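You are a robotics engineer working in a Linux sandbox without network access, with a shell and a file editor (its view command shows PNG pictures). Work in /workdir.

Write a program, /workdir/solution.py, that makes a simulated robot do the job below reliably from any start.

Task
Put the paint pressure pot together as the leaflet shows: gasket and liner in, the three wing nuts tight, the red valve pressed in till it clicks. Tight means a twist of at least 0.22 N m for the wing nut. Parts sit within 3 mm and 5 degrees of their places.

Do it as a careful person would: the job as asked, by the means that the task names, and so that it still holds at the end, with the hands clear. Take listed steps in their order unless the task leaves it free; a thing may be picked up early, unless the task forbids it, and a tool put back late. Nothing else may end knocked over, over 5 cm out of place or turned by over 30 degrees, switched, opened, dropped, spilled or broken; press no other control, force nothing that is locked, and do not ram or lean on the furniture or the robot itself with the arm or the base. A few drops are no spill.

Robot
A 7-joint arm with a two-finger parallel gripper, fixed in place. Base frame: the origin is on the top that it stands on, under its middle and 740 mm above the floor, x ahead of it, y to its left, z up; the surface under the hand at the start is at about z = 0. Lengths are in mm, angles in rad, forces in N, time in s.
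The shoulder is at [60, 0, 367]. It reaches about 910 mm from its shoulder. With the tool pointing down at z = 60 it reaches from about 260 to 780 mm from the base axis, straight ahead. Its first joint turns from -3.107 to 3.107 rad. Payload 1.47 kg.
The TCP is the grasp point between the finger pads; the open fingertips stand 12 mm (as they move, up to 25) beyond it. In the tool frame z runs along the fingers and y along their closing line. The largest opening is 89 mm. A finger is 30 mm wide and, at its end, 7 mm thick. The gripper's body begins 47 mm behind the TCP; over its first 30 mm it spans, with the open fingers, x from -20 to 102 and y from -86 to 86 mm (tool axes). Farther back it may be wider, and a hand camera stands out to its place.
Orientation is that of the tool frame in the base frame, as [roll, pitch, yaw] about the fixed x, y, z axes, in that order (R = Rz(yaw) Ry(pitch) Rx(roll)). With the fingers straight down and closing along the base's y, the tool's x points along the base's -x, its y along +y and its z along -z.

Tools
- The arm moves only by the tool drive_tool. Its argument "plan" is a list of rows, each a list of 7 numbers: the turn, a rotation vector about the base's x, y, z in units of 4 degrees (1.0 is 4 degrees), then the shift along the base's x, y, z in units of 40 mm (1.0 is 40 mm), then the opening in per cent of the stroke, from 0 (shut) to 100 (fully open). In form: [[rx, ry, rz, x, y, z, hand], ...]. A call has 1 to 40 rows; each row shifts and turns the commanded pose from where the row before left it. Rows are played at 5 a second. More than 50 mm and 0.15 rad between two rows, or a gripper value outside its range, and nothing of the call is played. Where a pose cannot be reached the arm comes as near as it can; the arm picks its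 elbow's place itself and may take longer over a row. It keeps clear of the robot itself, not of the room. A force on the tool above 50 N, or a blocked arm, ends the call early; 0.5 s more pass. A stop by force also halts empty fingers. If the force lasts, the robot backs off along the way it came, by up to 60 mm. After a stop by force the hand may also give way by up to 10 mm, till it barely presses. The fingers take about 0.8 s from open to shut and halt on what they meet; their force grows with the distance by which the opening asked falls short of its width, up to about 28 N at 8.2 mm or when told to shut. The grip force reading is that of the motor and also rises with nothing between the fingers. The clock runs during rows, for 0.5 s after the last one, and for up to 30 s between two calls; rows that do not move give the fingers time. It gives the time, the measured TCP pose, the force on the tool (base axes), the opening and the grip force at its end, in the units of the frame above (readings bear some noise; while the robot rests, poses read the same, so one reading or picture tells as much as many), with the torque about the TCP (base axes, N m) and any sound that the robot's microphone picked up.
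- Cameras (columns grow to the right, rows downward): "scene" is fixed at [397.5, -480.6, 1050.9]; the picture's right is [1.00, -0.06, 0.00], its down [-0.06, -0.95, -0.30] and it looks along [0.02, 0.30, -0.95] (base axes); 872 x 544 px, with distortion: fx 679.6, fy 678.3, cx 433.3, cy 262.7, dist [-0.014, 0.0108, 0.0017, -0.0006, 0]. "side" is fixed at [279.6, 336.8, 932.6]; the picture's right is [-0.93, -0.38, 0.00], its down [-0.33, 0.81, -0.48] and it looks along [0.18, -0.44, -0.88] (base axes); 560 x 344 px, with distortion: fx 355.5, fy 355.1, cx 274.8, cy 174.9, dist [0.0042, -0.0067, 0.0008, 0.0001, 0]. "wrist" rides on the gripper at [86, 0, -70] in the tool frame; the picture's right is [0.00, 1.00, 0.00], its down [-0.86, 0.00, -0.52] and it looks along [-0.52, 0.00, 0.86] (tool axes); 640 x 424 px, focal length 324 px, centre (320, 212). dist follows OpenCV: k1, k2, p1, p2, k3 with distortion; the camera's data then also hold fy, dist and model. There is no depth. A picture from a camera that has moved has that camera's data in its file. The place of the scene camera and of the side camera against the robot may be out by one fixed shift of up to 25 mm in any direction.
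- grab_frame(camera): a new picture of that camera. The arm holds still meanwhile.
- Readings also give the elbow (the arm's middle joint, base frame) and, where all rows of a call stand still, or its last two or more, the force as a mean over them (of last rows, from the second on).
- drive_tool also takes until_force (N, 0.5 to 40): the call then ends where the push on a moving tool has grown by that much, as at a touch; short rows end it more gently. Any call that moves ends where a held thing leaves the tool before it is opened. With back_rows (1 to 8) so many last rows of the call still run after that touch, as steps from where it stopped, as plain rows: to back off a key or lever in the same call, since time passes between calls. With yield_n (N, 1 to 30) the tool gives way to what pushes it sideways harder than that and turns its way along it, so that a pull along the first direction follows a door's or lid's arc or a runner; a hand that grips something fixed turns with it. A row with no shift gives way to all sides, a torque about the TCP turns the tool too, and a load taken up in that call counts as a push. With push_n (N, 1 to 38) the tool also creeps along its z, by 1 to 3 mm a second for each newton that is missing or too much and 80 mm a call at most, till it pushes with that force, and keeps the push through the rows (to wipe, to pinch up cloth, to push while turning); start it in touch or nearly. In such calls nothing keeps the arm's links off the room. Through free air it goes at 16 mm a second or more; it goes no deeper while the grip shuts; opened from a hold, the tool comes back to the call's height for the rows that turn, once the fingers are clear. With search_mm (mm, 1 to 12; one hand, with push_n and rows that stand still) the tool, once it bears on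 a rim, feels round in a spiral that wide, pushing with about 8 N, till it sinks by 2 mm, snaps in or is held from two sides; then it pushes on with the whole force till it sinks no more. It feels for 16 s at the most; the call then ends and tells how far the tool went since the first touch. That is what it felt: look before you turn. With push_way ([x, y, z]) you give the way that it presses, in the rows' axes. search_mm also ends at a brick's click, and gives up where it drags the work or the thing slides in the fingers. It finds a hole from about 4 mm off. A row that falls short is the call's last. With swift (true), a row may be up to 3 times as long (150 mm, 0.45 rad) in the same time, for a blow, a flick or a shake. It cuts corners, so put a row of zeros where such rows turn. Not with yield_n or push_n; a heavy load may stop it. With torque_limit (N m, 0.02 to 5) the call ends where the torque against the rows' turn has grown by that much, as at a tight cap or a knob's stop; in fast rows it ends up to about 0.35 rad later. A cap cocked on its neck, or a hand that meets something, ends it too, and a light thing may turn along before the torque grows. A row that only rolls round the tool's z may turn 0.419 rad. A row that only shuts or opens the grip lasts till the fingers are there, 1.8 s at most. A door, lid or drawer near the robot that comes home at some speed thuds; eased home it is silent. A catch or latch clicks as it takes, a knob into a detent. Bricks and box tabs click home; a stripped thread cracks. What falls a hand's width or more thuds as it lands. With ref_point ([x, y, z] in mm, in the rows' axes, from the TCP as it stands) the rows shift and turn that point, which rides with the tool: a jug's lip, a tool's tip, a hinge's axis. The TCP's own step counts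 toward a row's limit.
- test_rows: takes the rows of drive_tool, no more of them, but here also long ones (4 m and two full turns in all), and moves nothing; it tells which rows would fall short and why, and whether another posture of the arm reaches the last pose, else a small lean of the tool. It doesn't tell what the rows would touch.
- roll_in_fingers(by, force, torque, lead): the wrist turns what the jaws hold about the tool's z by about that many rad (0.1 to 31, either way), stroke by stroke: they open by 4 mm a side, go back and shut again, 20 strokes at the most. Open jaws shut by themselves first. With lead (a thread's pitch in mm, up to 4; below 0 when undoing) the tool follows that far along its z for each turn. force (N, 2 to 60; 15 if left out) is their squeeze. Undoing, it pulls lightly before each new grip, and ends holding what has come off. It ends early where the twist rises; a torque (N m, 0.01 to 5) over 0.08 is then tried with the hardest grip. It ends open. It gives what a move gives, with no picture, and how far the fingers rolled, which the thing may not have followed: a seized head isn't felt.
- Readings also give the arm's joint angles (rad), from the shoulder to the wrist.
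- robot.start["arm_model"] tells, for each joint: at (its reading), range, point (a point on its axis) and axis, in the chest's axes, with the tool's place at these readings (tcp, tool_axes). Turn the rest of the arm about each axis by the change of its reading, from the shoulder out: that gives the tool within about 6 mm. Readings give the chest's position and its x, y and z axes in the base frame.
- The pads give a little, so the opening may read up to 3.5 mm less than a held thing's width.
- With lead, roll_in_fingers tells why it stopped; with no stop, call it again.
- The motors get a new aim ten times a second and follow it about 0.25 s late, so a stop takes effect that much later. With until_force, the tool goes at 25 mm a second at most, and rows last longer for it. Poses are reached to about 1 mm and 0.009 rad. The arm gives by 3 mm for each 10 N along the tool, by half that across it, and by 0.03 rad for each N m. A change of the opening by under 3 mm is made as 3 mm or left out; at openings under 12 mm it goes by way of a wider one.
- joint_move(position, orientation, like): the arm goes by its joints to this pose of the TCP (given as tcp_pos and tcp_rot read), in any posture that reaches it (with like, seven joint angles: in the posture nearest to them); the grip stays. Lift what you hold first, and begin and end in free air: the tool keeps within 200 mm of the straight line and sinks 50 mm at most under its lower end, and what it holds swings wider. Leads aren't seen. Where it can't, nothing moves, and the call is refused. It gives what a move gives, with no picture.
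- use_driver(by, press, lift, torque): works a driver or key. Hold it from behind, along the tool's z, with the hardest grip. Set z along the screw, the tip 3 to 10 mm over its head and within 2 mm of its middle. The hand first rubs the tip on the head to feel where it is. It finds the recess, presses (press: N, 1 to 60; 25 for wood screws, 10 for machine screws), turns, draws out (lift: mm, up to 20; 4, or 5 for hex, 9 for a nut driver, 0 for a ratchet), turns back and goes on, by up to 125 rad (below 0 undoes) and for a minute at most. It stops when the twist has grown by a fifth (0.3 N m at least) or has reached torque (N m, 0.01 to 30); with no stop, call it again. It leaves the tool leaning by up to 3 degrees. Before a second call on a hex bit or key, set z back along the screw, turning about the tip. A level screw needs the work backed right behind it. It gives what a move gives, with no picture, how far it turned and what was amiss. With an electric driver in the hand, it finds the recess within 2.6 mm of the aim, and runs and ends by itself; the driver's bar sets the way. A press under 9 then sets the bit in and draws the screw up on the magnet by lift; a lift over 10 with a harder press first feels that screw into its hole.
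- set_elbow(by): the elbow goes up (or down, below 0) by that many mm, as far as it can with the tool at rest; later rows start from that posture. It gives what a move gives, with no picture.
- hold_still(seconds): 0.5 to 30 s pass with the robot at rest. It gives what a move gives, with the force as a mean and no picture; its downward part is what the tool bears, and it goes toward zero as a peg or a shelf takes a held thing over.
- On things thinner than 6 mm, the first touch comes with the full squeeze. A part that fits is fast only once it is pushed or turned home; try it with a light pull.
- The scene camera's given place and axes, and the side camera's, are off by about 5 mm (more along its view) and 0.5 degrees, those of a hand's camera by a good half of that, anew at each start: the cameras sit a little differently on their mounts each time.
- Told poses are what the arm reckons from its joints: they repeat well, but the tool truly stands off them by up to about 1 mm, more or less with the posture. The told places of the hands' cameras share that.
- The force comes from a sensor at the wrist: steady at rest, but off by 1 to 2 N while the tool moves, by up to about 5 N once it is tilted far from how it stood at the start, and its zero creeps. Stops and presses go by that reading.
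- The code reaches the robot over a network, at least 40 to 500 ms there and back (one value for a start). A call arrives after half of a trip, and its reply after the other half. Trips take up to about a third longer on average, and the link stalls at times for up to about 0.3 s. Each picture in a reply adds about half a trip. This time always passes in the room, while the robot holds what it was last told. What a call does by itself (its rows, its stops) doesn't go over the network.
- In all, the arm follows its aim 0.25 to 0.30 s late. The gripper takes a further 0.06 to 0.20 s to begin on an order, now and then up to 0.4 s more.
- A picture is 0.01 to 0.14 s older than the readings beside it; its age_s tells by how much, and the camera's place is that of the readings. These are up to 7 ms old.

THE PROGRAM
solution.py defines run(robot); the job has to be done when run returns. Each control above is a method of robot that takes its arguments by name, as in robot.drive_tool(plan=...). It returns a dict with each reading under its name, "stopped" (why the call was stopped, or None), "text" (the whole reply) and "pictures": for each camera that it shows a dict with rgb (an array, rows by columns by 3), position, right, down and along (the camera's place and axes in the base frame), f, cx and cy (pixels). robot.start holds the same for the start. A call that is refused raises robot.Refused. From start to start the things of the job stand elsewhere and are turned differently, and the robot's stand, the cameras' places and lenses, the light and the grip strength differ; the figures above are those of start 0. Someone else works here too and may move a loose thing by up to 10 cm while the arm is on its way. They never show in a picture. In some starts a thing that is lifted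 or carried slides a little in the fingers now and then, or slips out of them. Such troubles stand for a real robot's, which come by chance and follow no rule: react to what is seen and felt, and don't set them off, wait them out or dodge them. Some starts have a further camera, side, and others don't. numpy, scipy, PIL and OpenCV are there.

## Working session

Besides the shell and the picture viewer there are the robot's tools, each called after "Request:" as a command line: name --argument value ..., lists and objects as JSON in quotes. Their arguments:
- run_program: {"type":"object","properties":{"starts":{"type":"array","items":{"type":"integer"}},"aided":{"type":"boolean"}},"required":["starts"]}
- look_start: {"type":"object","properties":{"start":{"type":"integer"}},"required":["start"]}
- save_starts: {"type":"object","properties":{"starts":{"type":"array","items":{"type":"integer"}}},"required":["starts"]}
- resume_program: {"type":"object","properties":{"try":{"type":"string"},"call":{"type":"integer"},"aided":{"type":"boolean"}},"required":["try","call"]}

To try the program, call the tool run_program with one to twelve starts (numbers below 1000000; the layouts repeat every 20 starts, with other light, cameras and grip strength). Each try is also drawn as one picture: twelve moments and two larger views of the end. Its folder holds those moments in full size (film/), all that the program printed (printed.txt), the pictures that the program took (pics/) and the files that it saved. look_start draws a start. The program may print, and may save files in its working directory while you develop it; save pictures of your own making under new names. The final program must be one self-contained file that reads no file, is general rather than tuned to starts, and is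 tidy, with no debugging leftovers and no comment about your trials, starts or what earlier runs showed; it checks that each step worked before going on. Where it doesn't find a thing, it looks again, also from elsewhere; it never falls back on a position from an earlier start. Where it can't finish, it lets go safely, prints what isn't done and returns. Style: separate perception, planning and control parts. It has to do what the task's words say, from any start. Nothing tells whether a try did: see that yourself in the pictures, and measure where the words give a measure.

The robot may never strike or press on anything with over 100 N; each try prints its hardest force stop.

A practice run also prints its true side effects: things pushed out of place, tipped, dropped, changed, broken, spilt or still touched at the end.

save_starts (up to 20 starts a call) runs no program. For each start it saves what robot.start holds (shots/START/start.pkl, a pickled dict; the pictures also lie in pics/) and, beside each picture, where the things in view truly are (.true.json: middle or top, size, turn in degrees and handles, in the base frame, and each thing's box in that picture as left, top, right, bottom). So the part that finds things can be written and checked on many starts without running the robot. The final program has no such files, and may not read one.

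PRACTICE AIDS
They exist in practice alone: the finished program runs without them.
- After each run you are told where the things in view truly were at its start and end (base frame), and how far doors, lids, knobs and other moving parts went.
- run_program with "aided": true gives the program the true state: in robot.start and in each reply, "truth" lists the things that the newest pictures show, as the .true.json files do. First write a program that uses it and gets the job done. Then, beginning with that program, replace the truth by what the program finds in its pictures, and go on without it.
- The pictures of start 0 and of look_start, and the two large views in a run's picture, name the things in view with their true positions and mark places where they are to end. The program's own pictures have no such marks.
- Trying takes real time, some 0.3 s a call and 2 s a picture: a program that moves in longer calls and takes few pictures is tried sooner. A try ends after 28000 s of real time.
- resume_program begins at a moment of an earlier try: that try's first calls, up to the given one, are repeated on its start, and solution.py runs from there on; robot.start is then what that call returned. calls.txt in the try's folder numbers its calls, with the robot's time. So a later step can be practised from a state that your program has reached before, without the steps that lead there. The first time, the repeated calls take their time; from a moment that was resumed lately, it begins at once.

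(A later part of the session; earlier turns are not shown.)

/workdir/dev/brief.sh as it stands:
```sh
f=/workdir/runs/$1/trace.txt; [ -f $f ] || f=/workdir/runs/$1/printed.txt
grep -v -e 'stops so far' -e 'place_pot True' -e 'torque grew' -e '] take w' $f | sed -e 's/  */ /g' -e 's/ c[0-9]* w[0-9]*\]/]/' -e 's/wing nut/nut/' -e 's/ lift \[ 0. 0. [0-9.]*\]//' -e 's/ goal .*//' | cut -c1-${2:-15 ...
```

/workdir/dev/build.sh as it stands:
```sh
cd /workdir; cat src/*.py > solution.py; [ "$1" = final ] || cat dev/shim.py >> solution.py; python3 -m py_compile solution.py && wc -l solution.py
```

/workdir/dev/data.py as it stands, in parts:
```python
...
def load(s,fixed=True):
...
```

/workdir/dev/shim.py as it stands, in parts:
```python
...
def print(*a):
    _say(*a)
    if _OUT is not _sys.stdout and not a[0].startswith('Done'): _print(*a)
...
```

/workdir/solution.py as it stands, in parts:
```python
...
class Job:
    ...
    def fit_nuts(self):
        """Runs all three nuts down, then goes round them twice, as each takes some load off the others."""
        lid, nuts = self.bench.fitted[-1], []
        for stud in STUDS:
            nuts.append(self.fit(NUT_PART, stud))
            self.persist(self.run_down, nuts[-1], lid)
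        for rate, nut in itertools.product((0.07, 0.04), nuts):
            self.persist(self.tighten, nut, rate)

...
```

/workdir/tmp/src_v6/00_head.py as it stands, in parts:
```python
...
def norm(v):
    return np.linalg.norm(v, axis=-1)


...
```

Request:
run_program --starts '[132,133,134,135,136,137,138,139,141,146,147,148]' --aided true

```text
start 132: the program ran to its end; ended at 1061 s after 546 calls; force stops 0; side effects: none; picture: runs/039_start132/film.png
truly, at the start (base frame, mm): blue pressure pot middle [392.0, -53.0, 68.0], turned 163.0 degrees; black gasket middle [214.0, 104.0, 20.0], turned -38.0 degrees; white liner cup middle [380.0, 336.0, 46.0], turned 117.0 degrees; pot lid middle [585.0, 12.0, 58.0], turned -177.0 degrees; red relief valve middle [757.0, -256.0, 20.0], turned -146.0 degrees; wing nut middle [591.0, -458.0, 12.0], turned -6.0 degrees; wing nut middle [544.0, -315.0, 12.0], turned 2.0 degrees; wing nut middle [623.0, -327.0, 20.0], turned 21.0 degrees; lid board middle [629.0, -227.0, 39.0], turned -45.0 degrees; paint pot leaflet middle [625.0, 183.0, 133.0], turned -47.0 degrees
truly, at the end (base frame, mm): blue pressure pot middle [392.0, -53.0, 68.0], turned 162.0 degrees; black gasket middle [392.0, -53.0, 94.0], turned -7.0 degrees; white liner cup middle [392.0, -53.0, 64.0], turned 91.0 degrees; pot lid middle [384.0, -46.0, 89.0], turned 42.0 degrees; red relief valve middle [391.0, -53.0, 156.0], turned -38.0 degrees; wing nut middle [448.0, -40.0, 130.0], turned -21.0 degrees; wing nut middle [374.0, -108.0, 130.0], turned -106.0 degrees; wing nut middle [353.0, -10.0, 130.0], turned -67.0 degrees; paint pot leaflet middle [625.0, 183.0, 133.0], turned -47.0 degrees; lid board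 middle [629.0, -227.0, 39.0], turned -45.0 degrees
Trying again: the lid has moved.
Trying again: the valve slipped out of the fingers.

start 133: the program ran to its end; ended at 981 s after 431 calls; force stops 0; side effects: none; picture: runs/039_start133/film.png
truly, at the start (base frame, mm): blue pressure pot middle [530.0, -43.0, 68.0], turned -101.0 degrees; black gasket middle [278.0, 98.0, 20.0], turned -66.0 degrees; white liner cup middle [349.0, 216.0, 54.0], turned -85.0 degrees; pot lid middle [728.0, -268.0, 70.0], turned -44.0 degrees; red relief valve middle [642.0, -229.0, 28.0], turned -158.0 degrees; wing nut middle [585.0, -203.0, 12.0], turned 169.0 degrees; wing nut middle [626.0, -359.0, 20.0], turned -17.0 degrees; wing nut middle [716.0, -393.0, 20.0], turned 123.0 degrees; gasket board middle [320.0, 116.0, 9.0], turned -66.0 degrees; paint pot leaflet middle [747.0, 95.0, 133.0], turned -42.0 degrees
truly, at the end (base frame, mm): blue pressure pot middle [531.0, -42.0, 68.0], turned -101.0 degrees; black gasket middle [530.0, -43.0, 94.0], turned -28.0 degrees; white liner cup middle [531.0, -42.0, 64.0], turned -139.0 degrees; pot lid middle [527.0, -34.0, 89.0], turned 19.0 degrees; red relief valve middle [530.0, -43.0, 156.0], turned -136.0 degrees; wing nut middle [588.0, -54.0, 130.0], turned 110.0 degrees; wing nut middle [512.0, 13.0, 130.0], turned -45.0 degrees; wing nut middle [492.0, -86.0, 130.0], turned 173.0 degrees; paint pot leaflet middle [747.0, 95.0, 133.0], turned -42.0 degrees; gasket board middle [320.0, 116.0, 9.0], turned -66.0 degrees

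start 134: the program ran to its end; ended at 886 s after 445 calls; force stops 0; side effects: none; picture: runs/039_start134/film.png
truly, at the start (base frame, mm): blue pressure pot middle [393.0, 30.0, 68.0], turned 159.0 degrees; black gasket middle [192.0, 176.0, 20.0], turned -32.0 degrees; white liner cup middle [248.0, 336.0, 50.0], turned 173.0 degrees; pot lid middle [587.0, -117.0, 70.0], turned -44.0 degrees; red relief valve middle [650.0, -304.0, 20.0], turned -75.0 degrees; wing nut middle [718.0, -86.0, 12.0], turned -77.0 degrees; wing nut middle [527.0, -192.0, 20.0], turned 173.0 degrees; wing nut middle [525.0, -261.0, 20.0], turned -69.0 degrees; lid board middle [553.0, -151.0, 39.0], turned -44.0 degrees
truly, at the end (base frame, mm): blue pressure pot middle [393.0, 31.0, 68.0], turned 158.0 degrees; black gasket middle [393.0, 31.0, 94.0], turned -146.0 degrees; white liner cup middle [393.0, 31.0, 64.0], turned 122.0 degrees; pot lid middle [402.0, 32.0, 89.0], turned -82.0 degrees; red relief valve middle [392.0, 31.0, 156.0], turned -37.0 degrees; wing nut middle [450.0, 40.0, 130.0], turned -53.0 degrees; wing nut middle [357.0, 77.0, 130.0], turned 97.0 degrees; wing nut middle [371.0, -23.0, 130.0], turned -75.0 degrees; paint pot leaflet middle [574.0, 240.0, 133.0], turned -41.0 degrees; lid board middle [553.0, -151.0, 39.0], turned -44.0 degrees; gasket board middle [215.0, 213.0, 9.0], turned -32.0 degrees

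start 135: the program ran to its end; ended at 913 s after 453 calls; force stops 0; side effects: none; picture: runs/039_start135/film.png
truly, at the start (base frame, mm): blue pressure pot middle [340.0, 65.0, 68.0], turned -46.0 degrees; black gasket middle [152.0, 262.0, 20.0], turned -74.0 degrees; white liner cup middle [423.0, 166.0, 46.0], turned 118.0 degrees; pot lid middle [589.0, -111.0, 65.0], turned 29.0 degrees; red relief valve middle [441.0, -9.0, 20.0], turned 28.0 degrees; wing nut middle [532.0, 55.0, 12.0], turned -50.0 degrees; wing nut middle [512.0, -199.0, 20.0], turned 47.0 degrees; wing nut middle [551.0, -252.0, 20.0], turned 12.0 degrees; paint pot leaflet middle [553.0, 282.0, 133.0], turned -44.0 degrees; gasket board middle [196.0, 275.0, 9.0], turned -74.0 degrees
truly, at the end (base frame, mm): blue pressure pot middle [340.0, 64.0, 68.0], turned -45.0 degrees; black gasket middle [340.0, 64.0, 94.0], turned -161.0 degrees; white liner cup middle [339.0, 64.0, 64.0], turned 107.0 degrees; pot lid middle [330.0, 66.0, 89.0], turned 74.0 degrees; red relief valve middle [339.0, 63.0, 156.0], turned 52.0 degrees; wing nut middle [381.0, 104.0, 130.0], turned -20.0 degrees; wing nut middle [354.0, 7.0, 130.0], turned 4.0 degrees; wing nut middle [284.0, 79.0, 130.0], turned -64.0 degrees; paint pot leaflet middle [553.0, 282.0, 133.0], turned -44.0 degrees; lid board middle [572.0, -154.0, 39.0], turned -53.0 degrees

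start 136: the program ran to its end; ended at 930 s after 462 calls; force stops 0; side effects: none; picture: runs/039_start136/film.png
truly, at the start (base frame, mm): blue pressure pot middle [390.0, -129.0, 68.0], turned -79.0 degrees; black gasket middle [236.0, 79.0, 20.0], turned -38.0 degrees; white liner cup middle [311.0, 242.0, 49.0], turned 135.0 degrees; pot lid middle [600.0, -208.0, 70.0], turned -26.0 degrees; red relief valve middle [561.0, -83.0, 20.0], turned 135.0 degrees; wing nut middle [681.0, -327.0, 8.0], turned -135.0 degrees; wing nut middle [543.0, -325.0, 20.0], turned -104.0 degrees; wing nut middle [573.0, -367.0, 20.0], turned 110.0 degrees
truly, at the end (base frame, mm): blue pressure pot middle [388.0, -127.0, 68.0], turned -79.0 degrees; black gasket middle [389.0, -127.0, 94.0], turned -13.0 degrees; white liner cup middle [389.0, -127.0, 64.0], turned 28.0 degrees; pot lid middle [398.0, -125.0, 89.0], turned -79.0 degrees; red relief valve middle [388.0, -127.0, 156.0], turned 138.0 degrees; wing nut middle [445.0, -115.0, 130.0], turned 10.0 degrees; wing nut middle [350.0, -83.0, 130.0], turned -118.0 degrees; wing nut middle [370.0, -182.0, 130.0], turned 95.0 degrees; lid board middle [571.0, -263.0, 39.0], turned -49.0 degrees; paint pot leaflet middle [599.0, 158.0, 133.0], turned -50.0 degrees
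Trying again: the fingers missed the wing nut.

start 137: the program ran to its end; ended at 908 s after 432 calls; force stops 0; side effects: none; picture: runs/039_start137/film.png
truly, at the start (base frame, mm): blue pressure pot middle [441.0, -120.0, 68.0], turned 143.0 degrees; black gasket middle [194.0, 140.0, 20.0], turned -9.0 degrees; white liner cup middle [425.0, 91.0, 46.0], turned -101.0 degrees; pot lid middle [663.0, -192.0, 70.0], turned -45.0 degrees; red relief valve middle [726.0, -125.0, 20.0], turned 62.0 degrees; wing nut middle [840.0, -263.0, 12.0], turned 55.0 degrees; wing nut middle [554.0, -303.0, 20.0], turned 165.0 degrees; wing nut middle [623.0, -326.0, 20.0], turned 20.0 degrees; lid board middle [629.0, -226.0, 39.0], turned -45.0 degrees
truly, at the end (base frame, mm): blue pressure pot middle [439.0, -119.0, 68.0], turned 142.0 degrees; black gasket middle [439.0, -120.0, 94.0], turned -63.0 degrees; white liner cup middle [439.0, -119.0, 64.0], turned -137.0 degrees; pot lid middle [448.0, -120.0, 89.0], turned -98.0 degrees; red relief valve middle [438.0, -119.0, 156.0], turned 25.0 degrees; wing nut middle [496.0, -126.0, 130.0], turned -37.0 degrees; wing nut middle [403.0, -165.0, 130.0], turned 134.0 degrees; wing nut middle [417.0, -65.0, 130.0], turned -81.0 degrees; lid board middle [629.0, -226.0, 39.0], turned -45.0 degrees; paint pot leaflet middle [658.0, 202.0, 133.0], turned -44.0 degrees
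Trying again: the gasket slipped out of the fingers.

start 138: the program ran to its end; ended at 816 s after 420 calls; force stops 0; side effects: none; picture: runs/039_start138/film.png
truly, at the start (base frame, mm): blue pressure pot middle [303.0, -255.0, 68.0], turned 117.0 degrees; black gasket middle [238.0, 74.0, 20.0], turned -75.0 degrees; white liner cup middle [220.0, -100.0, 46.0], turned -50.0 degrees; pot lid middle [341.0, -490.0, 70.0], turned -95.0 degrees; red relief valve middle [234.0, -414.0, 28.0], turned -115.0 degrees; wing nut middle [318.0, -639.0, 12.0], turned 110.0 degrees; wing nut middle [246.0, -519.0, 20.0], turned -13.0 degrees; wing nut middle [198.0, -553.0, 20.0], turned -179.0 degrees
truly, at the end (base frame, mm): blue pressure pot middle [302.0, -254.0, 68.0], turned 117.0 degrees; black gasket middle [302.0, -256.0, 94.0], turned 161.0 degrees; white liner cup middle [302.0, -255.0, 64.0], turned -64.0 degrees; pot lid middle [311.0, -261.0, 89.0], turned -123.0 degrees; red relief valve middle [303.0, -255.0, 156.0], turned -87.0 degrees; wing nut middle [305.0, -197.0, 130.0], turned 71.0 degrees; wing nut middle [350.0, -286.0, 130.0], turned -68.0 degrees; wing nut middle [250.0, -280.0, 130.0], turned 72.0 degrees; paint pot leaflet middle [539.0, -227.0, 133.0], turned -87.0 degrees; lid board middle [293.0, -486.0, 39.0], turned -95.0 degrees

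start 139: the program ran to its end; ended at 934 s after 444 calls; force stops 0; side effects: none; picture: runs/039_start139/film.png
truly, at the start (base frame, mm): blue pressure pot middle [265.0, -327.0, 68.0], turned -88.0 degrees; black gasket middle [234.0, -33.0, 20.0], turned -94.0 degrees; white liner cup middle [430.0, -119.0, 46.0], turned 104.0 degrees; pot lid middle [339.0, -554.0, 70.0], turned 6.0 degrees; red relief valve middle [356.0, -455.0, 20.0], turned -106.0 degrees; wing nut middle [419.0, -412.0, 12.0], turned -145.0 degrees; wing nut middle [235.0, -648.0, 20.0], turned 55.0 degrees; wing nut middle [162.0, -649.0, 12.0], turned 92.0 degrees; paint pot leaflet middle [610.0, -374.0, 133.0], turned -95.0 degrees; gasket board middle [278.0, -36.0, 9.0], turned -94.0 degrees
truly, at the end (base frame, mm): blue pressure pot middle [265.0, -327.0, 68.0], turned -88.0 degrees; black gasket middle [265.0, -327.0, 94.0], turned -18.0 degrees; white liner cup middle [265.0, -327.0, 64.0], turned 60.0 degrees; pot lid middle [259.0, -319.0, 89.0], turned 32.0 degrees; red relief valve middle [264.0, -327.0, 156.0], turned -97.0 degrees; wing nut middle [323.0, -325.0, 130.0], turned 136.0 degrees; wing nut middle [234.0, -278.0, 130.0], turned 19.0 degrees; wing nut middle [238.0, -378.0, 130.0], turned -22.0 degrees; paint pot leaflet middle [610.0, -374.0, 133.0], turned -95.0 degrees; lid board middle [285.0, -605.0, 39.0], turned -90.0 degrees

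start 141: the program ran to its end; ended at 874 s after 427 calls; force stops 0; side effects: none; picture: runs/039_start141/film.png
truly, at the start (base frame, mm): blue pressure pot middle [395.0, -88.0, 68.0], turned 38.0 degrees; black gasket middle [189.0, 110.0, 20.0], turned -33.0 degrees; white liner cup middle [251.0, 237.0, 54.0], turned -122.0 degrees; pot lid middle [602.0, -214.0, 70.0], turned 136.0 degrees; red relief valve middle [369.0, -255.0, 20.0], turned 70.0 degrees; wing nut middle [274.0, -42.0, 12.0], turned -13.0 degrees; wing nut middle [496.0, -337.0, 12.0], turned -126.0 degrees; wing nut middle [527.0, -371.0, 12.0], turned -155.0 degrees; lid board middle [586.0, -217.0, 39.0], turned -48.0 degrees
truly, at the end (base frame, mm): blue pressure pot middle [393.0, -87.0, 68.0], turned 38.0 degrees; black gasket middle [392.0, -87.0, 94.0], turned -8.0 degrees; white liner cup middle [394.0, -88.0, 64.0], turned 161.0 degrees; pot lid middle [389.0, -97.0, 89.0], turned 158.0 degrees; red relief valve middle [393.0, -88.0, 156.0], turned 109.0 degrees; wing nut middle [372.0, -141.0, 130.0], turned -10.0 degrees; wing nut middle [358.0, -42.0, 130.0], turned -98.0 degrees; wing nut middle [451.0, -79.0, 130.0], turned 148.0 degrees; paint pot leaflet middle [588.0, 178.0, 133.0], turned -38.0 degrees; lid board middle [586.0, -217.0, 39.0], turned -48.0 degrees

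start 146: the program ran to its end; ended at 884 s after 437 calls; force stops 0; side effects: none; picture: runs/039_start146/film.png
truly, at the start (base frame, mm): blue pressure pot middle [424.0, -162.0, 68.0], turned -34.0 degrees; black gasket middle [223.0, 95.0, 20.0], turned -47.0 degrees; white liner cup middle [324.0, -41.0, 46.0], turned 120.0 degrees; pot lid middle [681.0, -276.0, 70.0], turned -51.0 degrees; red relief valve middle [769.0, -347.0, 20.0], turned -45.0 degrees; wing nut middle [606.0, -148.0, 12.0], turned 29.0 degrees; wing nut middle [591.0, -368.0, 20.0], turned 160.0 degrees; wing nut middle [628.0, -405.0, 20.0], turned 14.0 degrees
truly, at the end (base frame, mm): blue pressure pot middle [424.0, -161.0, 68.0], turned -35.0 degrees; black gasket middle [424.0, -161.0, 94.0], turned 17.0 degrees; white liner cup middle [424.0, -161.0, 64.0], turned 54.0 degrees; pot lid middle [430.0, -154.0, 89.0], turned -35.0 degrees; red relief valve middle [424.0, -162.0, 156.0], turned -68.0 degrees; wing nut middle [366.0, -157.0, 130.0], turned -81.0 degrees; wing nut middle [449.0, -214.0, 130.0], turned 128.0 degrees; wing nut middle [457.0, -114.0, 130.0], turned -48.0 degrees; paint pot leaflet middle [701.0, 97.0, 133.0], turned -46.0 degrees; lid board middle [644.0, -306.0, 39.0], turned -51.0 degrees

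start 147: the program ran to its end; ended at 974 s after 466 calls; force stops 0; side effects: none; picture: runs/039_start147/film.png
truly, at the start (base frame, mm): blue pressure pot middle [468.0, 135.0, 68.0], turned -13.0 degrees; black gasket middle [180.0, 196.0, 20.0], turned -33.0 degrees; white liner cup middle [259.0, 312.0, 54.0], turned -91.0 degrees; pot lid middle [766.0, 277.0, 50.0], turned 144.0 degrees; red relief valve middle [542.0, 16.0, 20.0], turned 164.0 degrees; wing nut middle [853.0, 50.0, 12.0], turned 164.0 degrees; wing nut middle [711.0, 117.0, 20.0], turned 101.0 degrees; wing nut middle [759.0, 62.0, 12.0], turned 78.0 degrees
truly, at the end (base frame, mm): blue pressure pot middle [467.0, 135.0, 68.0], turned -14.0 degrees; black gasket middle [468.0, 135.0, 94.0], turned 179.0 degrees; white liner cup middle [468.0, 135.0, 64.0], turned -127.0 degrees; pot lid middle [475.0, 128.0, 89.0], turned -134.0 degrees; red relief valve middle [468.0, 134.0, 156.0], turned -154.0 degrees; wing nut middle [481.0, 192.0, 130.0], turned -143.0 degrees; wing nut middle [412.0, 119.0, 130.0], turned 96.0 degrees; wing nut middle [509.0, 95.0, 130.0], turned 19.0 degrees; lid board middle [710.0, 192.0, 39.0], turned 1.0 degrees; paint pot leaflet middle [394.0, 489.0, 133.0], turned -1.0 degrees; gasket board middle [205.0, 234.0, 9.0], turned -33.0 degrees

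start 148: the program ran to its end; ended at 941 s after 443 calls; force stops 0; side effects: none; picture: runs/039_start148/film.png
truly, at the start (base frame, mm): blue pressure pot middle [332.0, -10.0, 68.0], turned -88.0 degrees; black gasket middle [181.0, 148.0, 20.0], turned -51.0 degrees; white liner cup middle [282.0, 293.0, 50.0], turned -2.0 degrees; pot lid middle [628.0, -157.0, 70.0], turned -45.0 degrees; red relief valve middle [613.0, -15.0, 20.0], turned -128.0 degrees; wing nut middle [627.0, -374.0, 12.0], turned 51.0 degrees; wing nut middle [559.0, -226.0, 20.0], turned -27.0 degrees; wing nut middle [608.0, -280.0, 20.0], turned -21.0 degrees; gasket board middle [216.0, 176.0, 9.0], turned -51.0 degrees
truly, at the end (base frame, mm): blue pressure pot middle [332.0, -11.0, 68.0], turned -88.0 degrees; black gasket middle [332.0, -10.0, 94.0], turned -165.0 degrees; white liner cup middle [332.0, -11.0, 64.0], turned -46.0 degrees; pot lid middle [341.0, -11.0, 89.0], turned -88.0 degrees; red relief valve middle [331.0, -11.0, 156.0], turned -151.0 degrees; wing nut middle [390.0, -9.0, 130.0], turned -23.0 degrees; wing nut middle [301.0, 38.0, 130.0], turned -166.0 degrees; wing nut middle [304.0, -62.0, 130.0], turned 174.0 degrees; paint pot leaflet middle [639.0, 230.0, 133.0], turned -42.0 degrees; lid board middle [594.0, -191.0, 39.0], turned -45.0 degrees
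Trying again: the wing nut has moved.
```

```bash
cd /workdir; grep -h "REFUSED\|leant\|  !" runs/039_*/trace.txt | sed 's/^\[[^]]*\]//' | cut -c1-190 | sort | uniq -c | sort -rn | head -20; for r in runs/039_*; do echo $r; grep "tighten" $r/trace.txt | tail -3 | sed 's/.*tighten//' | cut -c1-170; done; python - <<'EOF'
import pickle,glob,numpy as np
for f in sorted(glob.glob('/workdir/runs/039*/log.pkl')):
    s,log=pickle.load(open(f,'rb'))
    F=[(round(float(np.linalg.norm(o['ft_force'])),1),i+1,o.get('heard')) for i,(n,k,o) in enumerate(log) if not isinstance(o,str) and 'ft_force' in o]
    print(f.split('/')[-2],max(F,key=lambda x:x[0]),max((x for x in F if x[1]<len(log)-22),key=lambda x:x[0]))
EOF
sh dev/brief.sh 039_start136 150 | grep -B6 -A12 missed
```

```text
     12    ! drive_tool ['heard: snap']
      2  REFUSED joint_move it found no way there; nothing moved
      1    ! joint_move ['heard: thud', 'stopped: the held thing left the tool; the commanded pose is now the measured one']
      1    ! drive_tool ['stopped in row 3: the held thing left the tool; the commanded pose is now the measured one']
runs/039_start132
 (-1.99:-0.01) -1.62!-0.10 -1.61:0.50
 (-2.03:-0.01) -1.59!-0.13 -1.56:0.15 -1.53:0.27 -1.49:0.24 -1.46:0.27 -1.43:0.26 -1.39:0.24 -1.36:0.35 -1.32:0.29 -1.29:0.28 -1.26:0.34 -1.22:0.37
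 (0.19:-0.02) 0.58!-0.20 0.60:0.29 0.64:0.31 0.67:0.35
runs/039_start133
 (0.78:0.01) 1.17!0.01 1.19:0.48
 (-0.33:0.01) 0.12!-0.04 0.13:0.27 0.17:0.31 0.20:0.33 0.24:0.26 0.27:0.37 0.31:0.34
 (1.03:0.01) 1.41!-0.19 1.42:0.29 1.45:0.36 1.48:0.41
runs/039_start134
 (-1.42:-0.01) -1.05!-0.10 -1.03:0.46
 (1.02:0.00) 1.43!-0.10 1.45:0.23 1.48:0.27 1.51:0.31 1.54:0.24 1.58:0.31 1.61:0.38
 (0.94:0.00) 1.34!-0.14 1.35:0.21 1.39:0.37 1.42:0.40
runs/039_start135
 (-1.69:-0.01) -1.33!-0.02 -1.32:0.55
 (-0.33:-0.02) 0.09!-0.18 0.11:0.21 0.14:0.23 0.18:0.31 0.21:0.28 0.24:0.28 0.28:0.33 0.31:0.37
 (0.57:-0.01) 0.96!-0.19 0.98:0.27 1.02:0.37 1.06:0.30
runs/039_start136
 (-1.36:0.00) -0.99!-0.15 -0.97:0.48
 (0.63:-0.01) 1.02!-0.17 1.04:0.19 1.07:0.28 1.11:0.27 1.15:0.34 1.18:0.28 1.22:0.29 1.25:0.30 1.29:0.29 1.32:0.37 1.36:0.32
 (-0.53:-0.01) -0.13!-0.18 -0.12:0.27 -0.08:0.40
runs/039_start137
 (-1.91:0.00) -1.52!-0.10 -1.50:0.46
 (0.03:0.00) 0.46!-0.11 0.47:0.23 0.51:0.25 0.55:0.24 0.58:0.22 0.62:0.29 0.65:0.34 0.68:0.26 0.72:0.32 0.75:0.39
 (0.36:-0.01) 0.72!-0.06 0.73:0.47
runs/039_start138
 (0.88:0.01) 1.27!-0.15 1.29:0.39 1.32:0.59
 (0.22:0.01) 0.61!-0.21 0.63:0.30 0.67:0.34 0.70:0.36 0.73:0.31 0.76:0.36 0.80:0.42
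 (-1.98:0.00) -1.59!-0.20 -1.58:0.29 -1.55:0.38 -1.51:0.46
runs/039_start139
 (-1.33:0.01) -0.93!-0.04 -0.92:0.52
 (-0.82:0.00) -0.44!-0.12 -0.42:0.27 -0.39:0.28 -0.36:0.35 -0.33:0.69
 (-0.25:0.00) 0.13!-0.17 0.15:0.34 0.18:0.30 0.22:0.31 0.26:0.42
runs/039_start141
 (-1.61:0.00) -1.22!-0.15 -1.21:0.41 -1.17:0.45
 (-0.45:0.00) -0.04!-0.17 -0.02:0.26 0.02:0.28 0.05:0.32 0.09:0.30 0.12:0.34 0.15:0.35
 (0.28:0.01) 0.67!-0.19 0.69:0.24 0.72:0.43 0.75:0.35
runs/039_start146
 (0.93:0.00) 1.32!-0.03 1.33:0.51
 (0.25:0.01) 0.67!-0.16 0.69:0.22 0.72:0.26 0.75:0.27 0.78:0.49
 (0.51:0.01) 0.89!-0.14 0.90:0.39 0.93:0.37
runs/039_start147
 (-1.35:0.00) -0.96!-0.09 -0.94:0.57
 (-0.41:0.00) -0.01!-0.18 0.01:0.26 0.04:0.21 0.08:0.21 0.11:0.26 0.15:0.24 0.18:0.23 0.21:0.32 0.24:0.30 0.27:0.64
 (-0.30:0.00) 0.08!-0.17 0.10:0.38 0.13:0.29 0.17:0.44
runs/039_start148
 (-0.14:0.00) 0.21!-0.11 0.22:0.31 0.26:0.44
 (-0.26:-0.01) 0.10!-0.19 0.12:0.30 0.15:0.32 0.18:0.32 0.22:0.36
 (0.28:0.00) 0.69!-0.16 0.70:0.30 0.74:0.37 0.78:0.36
039_start132 (21.2, 541, 'snap') (3.4, 356, None)
039_start133 (23.2, 426, 'snap') (3.8, 273, None)
039_start134 (22.0, 440, 'snap') (4.3, 381, None)
039_start135 (23.3, 448, 'snap') (4.4, 344, None)
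039_start136 (21.1, 457, 'snap') (4.1, 351, None)
039_start137 (26.5, 427, 'snap') (4.6, 327, None)
039_start138 (22.0, 415, 'snap') (2.9, 273, None)
039_start139 (25.8, 439, 'snap') (4.6, 299, None)
039_start141 (27.8, 422, 'snap') (2.9, 294, None)
039_start146 (25.9, 432, 'snap') (4.6, 268, None)
039_start147 (25.2, 461, 'snap') (5.5, 301, None)
039_start148 (22.5, 438, 'snap') (4.5, 387, None)
[191 360s] place 2v nut [ 370.1 -182.1 125.8] T0.0 Y139 s0.77 | err [-0.9 0.9 -0.6] T0 Y140.0
[195 367s] place 2v nut [ 370.2 -182.3 126.4] T0.0 Y140 s0.80 | err [-0.8 0.7 -0. ] T0 Y140.0
[216 446s] place 2v nut [ 369.6 -182.1 118.8] T0.0 Y97 s0.74 | err [-0.4 0.9 -0.6] T0 Y-84.0
[222 457s] place 2v nut [ 672.2 -318.6 9. ] T89.8 Y46 s0.76 | err [-0.5 0.3 1. ] T90 Y-135.0
[226 470s] place 4v nut [ 672.3 -318.3 9. ] T88.9 Y45 s0.77 | err [-0.5 0.6 1.2] T90 Y-135.0
[226 470s] to_seat w37 cost 5.97 lean 2/90 tipz 15.5
[231 483s] Trying again: the fingers missed the nut.
[238 492s] place 2v nut [ 667.7 -314.5 6.8] T49.1 Y171 s0.79 | err [-0.7 0.7 0.4] T48 Y170.0
[242 501s] place 4v nut [ 667.6 -314.4 6.8] T49.1 Y171 s0.79 | err [-0.8 0.8 0.4] T48 Y170.0
[242 501s] to_seat w18 cost 1.43 lean 17/50 tipz 10.2
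[249 516s] REFUSED joint_move it found no way there; nothing moved
[254 537s] see_in_hand d [0.3 0.2 0.1] r [-3.7 1.3 2.9] w16.8 nut [ 444.1 -116.5 150.3] T1.5 Y66 s0.49 | err [-0.7 0.7 -0.1] T1 Y52.0
[256 542s] move False left [0.4 0.6 2.8] F [0.1, -0.9, 1.7]
[264 553s] place 2v nut [ 445.6 -116.2 126.3] T0.0 Y50 s0.82 | err [-0.4 0.8 -0.1] T0 Y51.0
[268 558s] place 2v nut [ 445.4 -116.1 126.1] T0.0 Y51 s0.78 | err [-0.6 0.9 -0.3] T0 Y51.0
[288 636s] place 2v nut [ 445.1 -115.1 119.5] T0.0 Y72 s0.76 | err [-0.9 0.9 0.1] T0 Y-108.0
[292 641s] place 2v nut [350. -83.4 119.7] T0.0 Y-162 s0.73 | err [-1. 0.6 0.3] T0 Y-161.0
[312 692s] tighten (0.62:0.00) (0.18:-0.01) (-1.18:0.00) (-0.60:0.00) 1.79:0.03 -1.24:0.00 1.74:0.21 -1.27:0.00 -1.00!-0.06 -0.98:0.33 -0.95:0.36
[317 697s] place 2v nut [ 369.6 -181.5 119. ] T0.0 Y96 s0.73 | err [-0.4 0.5 -0.4] T0 Y-83.0
```

```bash
cd /workdir && sh dev/build.sh && sed -i 's/itertools.product((0.07, 0.04), nuts)/itertools.product((0.07, 0.04, 0.04), nuts)/' solution.py && grep -n "0.04, 0.04" solution.py
```

```text
2044 solution.py
1935:        for rate, nut in itertools.product((0.07, 0.04, 0.04), nuts):
```

Request:
run_program --starts '[140,142,143,144,145,149,150,151,152,155,156,157]' --aided true

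```text
start 140: the program ran to its end; ended at 1073 s after 506 calls; force stops 0; side effects: none; picture: runs/040_start140/film.png
truly, at the start (base frame, mm): blue pressure pot middle [475.0, -151.0, 68.0], turned -3.0 degrees; black gasket middle [283.0, 136.0, 20.0], turned -57.0 degrees; white liner cup middle [305.0, -96.0, 46.0], turned 152.0 degrees; pot lid middle [713.0, -247.0, 70.0], turned -32.0 degrees; red relief valve middle [568.0, -270.0, 20.0], turned 96.0 degrees; wing nut middle [779.0, -320.0, 20.0], turned 147.0 degrees; wing nut middle [643.0, -335.0, 20.0], turned -160.0 degrees; wing nut middle [704.0, -386.0, 20.0], turned 33.0 degrees; lid board middle [688.0, -287.0, 39.0], turned -32.0 degrees
truly, at the end (base frame, mm): blue pressure pot middle [475.0, -151.0, 68.0], turned -4.0 degrees; black gasket middle [475.0, -151.0, 94.0], turned -46.0 degrees; white liner cup middle [475.0, -152.0, 64.0], turned 138.0 degrees; pot lid middle [476.0, -142.0, 89.0], turned -4.0 degrees; red relief valve middle [475.0, -152.0, 156.0], turned 91.0 degrees; wing nut middle [478.0, -93.0, 130.0], turned 175.0 degrees; wing nut middle [423.0, -177.0, 130.0], turned 127.0 degrees; wing nut middle [523.0, -183.0, 130.0], turned -19.0 degrees; paint pot leaflet middle [732.0, 47.0, 133.0], turned -50.0 degrees; lid board middle [688.0, -287.0, 39.0], turned -32.0 degrees
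Trying again: the liner has moved.

start 142: the program ran to its end; ended at 959 s after 483 calls; force stops 0; side effects: none; picture: runs/040_start142/film.png
truly, at the start (base frame, mm): blue pressure pot middle [453.0, 333.0, 68.0], turned -11.0 degrees; black gasket middle [143.0, 275.0, 20.0], turned -6.0 degrees; white liner cup middle [336.0, 181.0, 46.0], turned 65.0 degrees; pot lid middle [693.0, 327.0, 70.0], turned -9.0 degrees; red relief valve middle [538.0, 219.0, 20.0], turned -106.0 degrees; wing nut middle [593.0, 306.0, 20.0], turned -122.0 degrees; wing nut middle [693.0, 171.0, 20.0], turned 97.0 degrees; wing nut middle [742.0, 223.0, 20.0], turned 46.0 degrees
truly, at the end (base frame, mm): blue pressure pot middle [453.0, 333.0, 68.0], turned -11.0 degrees; black gasket middle [454.0, 333.0, 94.0], turned 48.0 degrees; white liner cup middle [454.0, 334.0, 64.0], turned 49.0 degrees; pot lid middle [456.0, 343.0, 89.0], turned -11.0 degrees; red relief valve middle [454.0, 333.0, 156.0], turned -52.0 degrees; wing nut middle [497.0, 295.0, 130.0], turned -149.0 degrees; wing nut middle [398.0, 315.0, 130.0], turned -32.0 degrees; wing nut middle [465.0, 390.0, 130.0], turned 2.0 degrees; paint pot leaflet middle [403.0, 584.0, 133.0], turned -9.0 degrees; gasket board middle [148.0, 320.0, 9.0], turned -6.0 degrees; lid board middle [686.0, 279.0, 39.0], turned -9.0 degrees

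start 143: the program ran to its end; ended at 893 s after 488 calls; force stops 0; side effects: none; picture: runs/040_start143/film.png
truly, at the start (base frame, mm): blue pressure pot middle [441.0, -26.0, 68.0], turned -119.0 degrees; black gasket middle [224.0, 196.0, 20.0], turned -66.0 degrees; white liner cup middle [389.0, 144.0, 49.0], turned 98.0 degrees; pot lid middle [646.0, -145.0, 68.0], turned -26.0 degrees; red relief valve middle [411.0, -255.0, 20.0], turned -163.0 degrees; wing nut middle [603.0, -400.0, 12.0], turned -70.0 degrees; wing nut middle [576.0, -279.0, 20.0], turned 55.0 degrees; wing nut middle [625.0, -314.0, 20.0], turned -163.0 degrees; lid board middle [629.0, -226.0, 39.0], turned -45.0 degrees
truly, at the end (base frame, mm): blue pressure pot middle [439.0, -26.0, 68.0], turned -120.0 degrees; black gasket middle [439.0, -27.0, 94.0], turned 169.0 degrees; white liner cup middle [439.0, -26.0, 64.0], turned 73.0 degrees; pot lid middle [438.0, -16.0, 89.0], turned -1.0 degrees; red relief valve middle [438.0, -26.0, 156.0], turned -143.0 degrees; wing nut middle [488.0, -55.0, 130.0], turned -41.0 degrees; wing nut middle [388.0, -54.0, 130.0], turned -15.0 degrees; wing nut middle [439.0, 32.0, 130.0], turned 130.0 degrees; paint pot leaflet middle [641.0, 206.0, 133.0], turned -50.0 degrees; lid board middle [629.0, -227.0, 39.0], turned -45.0 degrees; gasket board middle [265.0, 214.0, 9.0], turned -66.0 degrees

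start 144: the program ran to its end; ended at 925 s after 479 calls; force stops 0; side effects: none; picture: runs/040_start144/film.png
truly, at the start (base frame, mm): blue pressure pot middle [491.0, 100.0, 68.0], turned -87.0 degrees; black gasket middle [184.0, 144.0, 20.0], turned 5.0 degrees; white liner cup middle [335.0, 128.0, 46.0], turned -43.0 degrees; pot lid middle [764.0, 204.0, 70.0], turned -5.0 degrees; red relief valve middle [679.0, 261.0, 28.0], turned 156.0 degrees; wing nut middle [560.0, 277.0, 12.0], turned 62.0 degrees; wing nut middle [739.0, 18.0, 12.0], turned 145.0 degrees; wing nut middle [818.0, 76.0, 20.0], turned 60.0 degrees
truly, at the end (base frame, mm): blue pressure pot middle [491.0, 100.0, 68.0], turned -87.0 degrees; black gasket middle [491.0, 100.0, 94.0], turned -18.0 degrees; white liner cup middle [491.0, 100.0, 64.0], turned -77.0 degrees; pot lid middle [485.0, 108.0, 89.0], turned 33.0 degrees; red relief valve middle [490.0, 100.0, 156.0], turned 163.0 degrees; wing nut middle [460.0, 149.0, 130.0], turned -27.0 degrees; wing nut middle [464.0, 49.0, 130.0], turned -167.0 degrees; wing nut middle [549.0, 103.0, 130.0], turned 28.0 degrees; paint pot leaflet middle [513.0, 429.0, 133.0], turned -1.0 degrees; lid board middle [759.0, 157.0, 39.0], turned -5.0 degrees; gasket board middle [180.0, 189.0, 9.0], turned 5.0 degrees

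start 145: the program ran to its end; ended at 962 s after 483 calls; force stops 0; side effects: none; picture: runs/040_start145/film.png
truly, at the start (base frame, mm): blue pressure pot middle [425.0, -80.0, 68.0], turned 5.0 degrees; black gasket middle [237.0, 134.0, 20.0], turned -43.0 degrees; white liner cup middle [502.0, 90.0, 46.0], turned -125.0 degrees; pot lid middle [699.0, -228.0, 70.0], turned -45.0 degrees; red relief valve middle [774.0, -357.0, 20.0], turned 82.0 degrees; wing nut middle [483.0, -230.0, 12.0], turned 8.0 degrees; wing nut middle [612.0, -315.0, 20.0], turned 55.0 degrees; wing nut middle [658.0, -361.0, 20.0], turned 20.0 degrees
truly, at the end (base frame, mm): blue pressure pot middle [425.0, -80.0, 68.0], turned 5.0 degrees; black gasket middle [424.0, -79.0, 94.0], turned -46.0 degrees; white liner cup middle [425.0, -80.0, 64.0], turned -134.0 degrees; pot lid middle [423.0, -70.0, 89.0], turned 5.0 degrees; red relief valve middle [424.0, -80.0, 156.0], turned 33.0 degrees; wing nut middle [377.0, -113.0, 130.0], turned 8.0 degrees; wing nut middle [420.0, -22.0, 130.0], turned -57.0 degrees; wing nut middle [477.0, -105.0, 130.0], turned -52.0 degrees; paint pot leaflet middle [727.0, 110.0, 133.0], turned -50.0 degrees; lid board middle [665.0, -262.0, 39.0], turned -45.0 degrees

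start 149: the program ran to its end; ended at 971 s after 463 calls; force stops 0; side effects: none; picture: runs/040_start149/film.png
truly, at the start (base frame, mm): blue pressure pot middle [433.0, -10.0, 68.0], turned 166.0 degrees; black gasket middle [224.0, 195.0, 20.0], turned -53.0 degrees; white liner cup middle [288.0, 322.0, 54.0], turned 147.0 degrees; pot lid middle [668.0, -195.0, 70.0], turned -45.0 degrees; red relief valve middle [674.0, -324.0, 28.0], turned 76.0 degrees; wing nut middle [457.0, -299.0, 12.0], turned 14.0 degrees; wing nut middle [607.0, -305.0, 20.0], turned 138.0 degrees; wing nut middle [595.0, -365.0, 12.0], turned 107.0 degrees
truly, at the end (base frame, mm): blue pressure pot middle [434.0, -10.0, 68.0], turned 166.0 degrees; black gasket middle [434.0, -10.0, 94.0], turned -144.0 degrees; white liner cup middle [434.0, -10.0, 64.0], turned 102.0 degrees; pot lid middle [443.0, -8.0, 89.0], turned -74.0 degrees; red relief valve middle [433.0, -10.0, 156.0], turned 69.0 degrees; wing nut middle [419.0, -66.0, 130.0], turned -33.0 degrees; wing nut middle [392.0, 31.0, 130.0], turned 114.0 degrees; wing nut middle [490.0, 6.0, 130.0], turned 51.0 degrees; paint pot leaflet middle [644.0, 124.0, 133.0], turned -44.0 degrees; lid board middle [634.0, -229.0, 39.0], turned -45.0 degrees; gasket board middle [260.0, 223.0, 9.0], turned -53.0 degrees

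start 150: the program ran to its end; ended at 933 s after 483 calls; force stops 0; side effects: none; picture: runs/040_start150/film.png
truly, at the start (base frame, mm): blue pressure pot middle [436.0, -92.0, 68.0], turned 45.0 degrees; black gasket middle [283.0, 52.0, 20.0], turned -43.0 degrees; white liner cup middle [496.0, 138.0, 46.0], turned -54.0 degrees; pot lid middle [699.0, -228.0, 70.0], turned -45.0 degrees; red relief valve middle [522.0, -247.0, 20.0], turned -52.0 degrees; wing nut middle [758.0, -369.0, 12.0], turned -22.0 degrees; wing nut middle [618.0, -282.0, 20.0], turned -79.0 degrees; wing nut middle [658.0, -361.0, 20.0], turned 20.0 degrees; lid board middle [665.0, -262.0, 39.0], turned -45.0 degrees
truly, at the end (base frame, mm): blue pressure pot middle [435.0, -90.0, 68.0], turned 45.0 degrees; black gasket middle [436.0, -90.0, 94.0], turned 0.0 degrees; white liner cup middle [436.0, -91.0, 64.0], turned -87.0 degrees; pot lid middle [445.0, -89.0, 89.0], turned -75.0 degrees; red relief valve middle [435.0, -91.0, 156.0], turned -51.0 degrees; wing nut middle [491.0, -75.0, 130.0], turned -74.0 degrees; wing nut middle [394.0, -50.0, 130.0], turned -120.0 degrees; wing nut middle [421.0, -147.0, 130.0], turned -35.0 degrees; paint pot leaflet middle [715.0, 167.0, 133.0], turned -45.0 degrees; gasket board middle [314.0, 85.0, 9.0], turned -43.0 degrees; lid board middle [665.0, -262.0, 39.0], turned -45.0 degrees
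Trying again: the wing nut has moved.

start 151: the program ran to its end; ended at 983 s after 512 calls; force stops 0; side effects: none; picture: runs/040_start151/film.png
truly, at the start (base frame, mm): blue pressure pot middle [451.0, 294.0, 68.0], turned -154.0 degrees; black gasket middle [149.0, 303.0, 20.0], turned -26.0 degrees; white liner cup middle [329.0, 140.0, 46.0], turned 24.0 degrees; pot lid middle [705.0, 333.0, 70.0], turned 0.0 degrees; red relief valve middle [622.0, 209.0, 28.0], turned 154.0 degrees; wing nut middle [657.0, 433.0, 12.0], turned -92.0 degrees; wing nut middle [711.0, 162.0, 13.0], turned -98.0 degrees; wing nut middle [751.0, 211.0, 20.0], turned -65.0 degrees; paint pot leaflet middle [436.0, 617.0, 133.0], turned 1.0 degrees; gasket board middle [168.0, 344.0, 9.0], turned -26.0 degrees
truly, at the end (base frame, mm): blue pressure pot middle [450.0, 293.0, 68.0], turned -155.0 degrees; black gasket middle [450.0, 293.0, 94.0], turned -103.0 degrees; white liner cup middle [451.0, 294.0, 64.0], turned 50.0 degrees; pot lid middle [456.0, 301.0, 89.0], turned -35.0 degrees; red relief valve middle [450.0, 292.0, 156.0], turned 172.0 degrees; wing nut middle [475.0, 241.0, 130.0], turned -14.0 degrees; wing nut middle [392.0, 298.0, 130.0], turned 119.0 degrees; wing nut middle [483.0, 341.0, 130.0], turned -53.0 degrees; paint pot leaflet middle [436.0, 617.0, 133.0], turned 1.0 degrees; gasket board middle [168.0, 344.0, 9.0], turned -26.0 degrees; lid board middle [705.0, 285.0, 39.0], turned 0.0 degrees
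Trying again: the wing nut slipped out of the fingers.

start 152: the program ran to its end; ended at 1389 s after 484 calls; force stops 0; side effects: pot nut on the floor; picture: runs/040_start152/film.png
truly, at the start (base frame, mm): blue pressure pot middle [392.0, -53.0, 68.0], turned 163.0 degrees; black gasket middle [214.0, 104.0, 20.0], turned -38.0 degrees; white liner cup middle [380.0, 336.0, 46.0], turned 117.0 degrees; pot lid middle [585.0, 12.0, 58.0], turned -177.0 degrees; red relief valve middle [757.0, -256.0, 20.0], turned -146.0 degrees; wing nut middle [591.0, -458.0, 12.0], turned -6.0 degrees; wing nut middle [544.0, -315.0, 12.0], turned 2.0 degrees; wing nut middle [623.0, -327.0, 20.0], turned 21.0 degrees; paint pot leaflet middle [625.0, 183.0, 133.0], turned -47.0 degrees; gasket board middle [242.0, 140.0, 9.0], turned -38.0 degrees
truly, at the end (base frame, mm): blue pressure pot middle [391.0, -53.0, 68.0], turned 163.0 degrees; black gasket middle [391.0, -54.0, 95.0], turned -8.0 degrees; white liner cup middle [392.0, -53.0, 64.0], turned 91.0 degrees; pot lid middle [384.0, -45.0, 89.0], turned 44.0 degrees; red relief valve middle [757.0, -256.0, 20.0], turned -146.0 degrees; wing nut middle [375.0, -108.0, 131.0], turned 74.0 degrees; wing nut middle [352.0, -11.0, 131.0], turned 169.0 degrees; paint pot leaflet middle [625.0, 183.0, 133.0], turned -47.0 degrees; gasket board middle [242.0, 140.0, 9.0], turned -38.0 degrees
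Trying again: the wing nut slipped out of the fingers.
Trying again: the wing nut slipped out of the fingers.
Stopped, as no wing nut is to be seen. Not done: the wing nuts, the valve.

start 155: the program ran to its end; ended at 976 s after 516 calls; force stops 0; side effects: none; picture: runs/040_start155/film.png
truly, at the start (base frame, mm): blue pressure pot middle [340.0, 65.0, 68.0], turned -46.0 degrees; black gasket middle [152.0, 262.0, 20.0], turned -74.0 degrees; white liner cup middle [423.0, 166.0, 46.0], turned 118.0 degrees; pot lid middle [589.0, -111.0, 65.0], turned 29.0 degrees; red relief valve middle [441.0, -9.0, 20.0], turned 28.0 degrees; wing nut middle [532.0, 55.0, 12.0], turned -50.0 degrees; wing nut middle [512.0, -199.0, 20.0], turned 47.0 degrees; wing nut middle [551.0, -252.0, 20.0], turned 12.0 degrees; paint pot leaflet middle [553.0, 282.0, 133.0], turned -44.0 degrees; gasket board middle [196.0, 275.0, 9.0], turned -74.0 degrees
truly, at the end (base frame, mm): blue pressure pot middle [340.0, 64.0, 68.0], turned -46.0 degrees; black gasket middle [340.0, 64.0, 94.0], turned -167.0 degrees; white liner cup middle [339.0, 64.0, 64.0], turned 98.0 degrees; pot lid middle [330.0, 66.0, 89.0], turned 74.0 degrees; red relief valve middle [339.0, 63.0, 156.0], turned 39.0 degrees; wing nut middle [382.0, 104.0, 130.0], turned -32.0 degrees; wing nut middle [284.0, 80.0, 130.0], turned 137.0 degrees; wing nut middle [354.0, 8.0, 130.0], turned -13.0 degrees; paint pot leaflet middle [553.0, 282.0, 133.0], turned -44.0 degrees; lid board middle [572.0, -154.0, 39.0], turned -53.0 degrees
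Trying again: the liner slipped out of the fingers.
Trying again: the wing nut slipped out of the fingers.
Trying again: the wing nut has moved.

start 156: the program ran to its end; ended at 1341 s after 697 calls; force stops 0; side effects: none; picture: runs/040_start156/film.png
truly, at the start (base frame, mm): blue pressure pot middle [390.0, -129.0, 68.0], turned -79.0 degrees; black gasket middle [236.0, 79.0, 20.0], turned -38.0 degrees; white liner cup middle [311.0, 242.0, 49.0], turned 135.0 degrees; pot lid middle [600.0, -208.0, 70.0], turned -26.0 degrees; red relief valve middle [561.0, -83.0, 20.0], turned 135.0 degrees; wing nut middle [681.0, -327.0, 8.0], turned -135.0 degrees; wing nut middle [543.0, -326.0, 20.0], turned -104.0 degrees; wing nut middle [572.0, -367.0, 20.0], turned 110.0 degrees; paint pot leaflet middle [599.0, 158.0, 133.0], turned -50.0 degrees; gasket board middle [264.0, 115.0, 9.0], turned -38.0 degrees
truly, at the end (base frame, mm): blue pressure pot middle [390.0, -127.0, 68.0], turned -79.0 degrees; black gasket middle [391.0, -127.0, 94.0], turned -7.0 degrees; white liner cup middle [390.0, -127.0, 64.0], turned 34.0 degrees; pot lid middle [399.0, -126.0, 89.0], turned -79.0 degrees; red relief valve middle [389.0, -128.0, 156.0], turned 135.0 degrees; wing nut middle [447.0, -116.0, 130.0], turned 149.0 degrees; wing nut middle [371.0, -182.0, 130.0], turned -80.0 degrees; wing nut middle [352.0, -83.0, 130.0], turned 88.0 degrees; paint pot leaflet middle [599.0, 158.0, 133.0], turned -50.0 degrees; lid board middle [555.0, -361.0, 39.0], turned -49.0 degrees
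Trying again: the fingers did not get round the wing nut.
Trying again: the fingers did not get round the wing nut.
Trying again: the fingers did not get round the wing nut.
Trying again: the fingers did not get round the wing nut.
Trying again: the fingers did not get round the wing nut.
Trying again: the fingers did not get round the wing nut.
Trying again: the wing nut slipped out of the fingers.

start 157: the program ran to its end; ended at 1013 s after 489 calls; force stops 0; side effects: none; picture: runs/040_start157/film.png
truly, at the start (base frame, mm): blue pressure pot middle [441.0, -120.0, 68.0], turned 143.0 degrees; black gasket middle [194.0, 140.0, 20.0], turned -9.0 degrees; white liner cup middle [425.0, 91.0, 46.0], turned -101.0 degrees; pot lid middle [663.0, -192.0, 70.0], turned -45.0 degrees; red relief valve middle [726.0, -125.0, 20.0], turned 62.0 degrees; wing nut middle [840.0, -263.0, 12.0], turned 55.0 degrees; wing nut middle [554.0, -303.0, 20.0], turned 165.0 degrees; wing nut middle [623.0, -326.0, 20.0], turned 20.0 degrees
truly, at the end (base frame, mm): blue pressure pot middle [440.0, -119.0, 68.0], turned 142.0 degrees; black gasket middle [440.0, -120.0, 94.0], turned -29.0 degrees; white liner cup middle [440.0, -119.0, 64.0], turned -124.0 degrees; pot lid middle [449.0, -121.0, 89.0], turned -98.0 degrees; red relief valve middle [439.0, -120.0, 156.0], turned 35.0 degrees; wing nut middle [497.0, -127.0, 130.0], turned -50.0 degrees; wing nut middle [404.0, -165.0, 130.0], turned 118.0 degrees; wing nut middle [418.0, -66.0, 130.0], turned 112.0 degrees; lid board middle [629.0, -226.0, 39.0], turned -45.0 degrees; paint pot leaflet middle [658.0, 202.0, 133.0], turned -44.0 degrees
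Trying again: the wing nut has moved.
```

```bash
cd /workdir; grep -h "REFUSED\|leant\|  !" runs/040_*/trace.txt | sed 's/^\[[^]]*\]//' | cut -c1-190 | sort | uniq -c | sort -rn | head -20; for r in runs/040_*; do echo $r; grep "tighten" $r/trace.txt | tail -3 | sed 's/.*tighten//' | cut -c1-170; done
```

```text
     11    ! drive_tool ['heard: snap']
      3    ! joint_move ['heard: thud', 'stopped: the held thing left the tool; the commanded pose is now the measured one']
      2  REFUSED joint_move it found no way there; nothing moved
      1    ! joint_move ['stopped: the held thing left the tool; the commanded pose is now the measured one']
      1    ! drive_tool ['stopped in row 3: the held thing left the tool; the commanded pose is now the measured one']
      1    ! drive_tool ['stopped in row 26: the held thing left the tool; the commanded pose is now the measured one']
      1    ! drive_tool ['heard: thud, thud']
runs/040_start140
 (0.47:-0.02) 0.85!-0.04 0.87:0.45
 (-0.24:-0.01) 0.14!-0.15 0.17:0.31 0.20:0.34 0.23:0.31 0.27:0.31 0.30:0.33 0.33:0.40
 (-0.26:-0.01) 0.14!-0.20 0.17:0.17 0.20:0.43 0.24:0.38
runs/040_start142
 (-1.81:0.02) -1.44!0.05 -1.42:0.61
 (0.08:0.02) 0.44!0.01 0.46:0.63
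 (0.68:0.02) 1.03!-0.03 1.05:0.40 1.08:0.43
runs/040_start143
 (0.97:0.01) 1.35!-0.06 1.37:0.56
 (0.04:0.00) 0.43!-0.14 0.45:0.28 0.47:0.43
 (0.55:0.00) 0.92!-0.05 0.94:0.41 0.96:0.36
runs/040_start144
 (0.81:-0.01) 1.20!-0.10 1.22:0.45
 (-0.14:-0.01) 0.25!-0.10 0.27:0.55
 (-0.34:-0.02) 0.04!-0.14 0.05:0.34 0.09:0.41
runs/040_start145
 (0.94:0.02) 1.33!-0.08 1.34:0.47
 (-0.47:0.02) -0.08!-0.04 -0.06:0.57
 (0.62:0.02) 1.01!-0.13 1.02:0.32 1.06:0.42
runs/040_start149
 (-1.88:0.01) -1.50!-0.04 -1.48:0.48
 (0.33:0.01) 0.74!-0.07 0.76:0.39 0.81:0.37
 (-0.88:0.02) -0.49!-0.13 -0.47:0.37 -0.44:0.45
runs/040_start150
 (-1.18:0.01) -0.79!0.03 -0.78:0.47
 (0.18:0.01) 0.58!-0.14 0.60:0.39 0.63:0.34
 (1.07:0.00) 1.45!-0.11 1.47:0.38 1.50:0.36
runs/040_start151
 (-1.33:0.00) -0.95!-0.01 -0.93:0.54
 (0.76:0.01) 1.13!-0.02 1.15:0.59
 (-1.53:0.00) -1.18!-0.09 -1.17:0.41 -1.14:0.41
runs/040_start152
runs/040_start155
 (-2.05:0.01) -1.69!-0.05 -1.68:0.56
 (0.19:0.01) 0.58!-0.15 0.60:0.35 0.63:0.44
 (0.82:0.01) 1.21!-0.09 1.24:0.40 1.27:0.40
runs/040_start156
 (-1.80:0.01) -1.43!-0.01 -1.41:0.56
 (0.77:0.03) 1.18!-0.10 1.20:0.34 1.23:0.38 1.26:0.38
 (0.18:0.02) 0.58!-0.18 0.60:0.25 0.63:0.39 0.67:0.46
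runs/040_start157
 (1.01:0.02) 1.41!0.00 1.42:0.46
 (0.41:0.03) 0.81!-0.13 0.82:0.38 0.86:0.33 0.89:0.35 0.93:0.34 0.96:0.39 0.99:0.35 1.03:0.42
 (0.55:0.02) 0.92!-0.14 0.93:0.40 0.96:0.36
```

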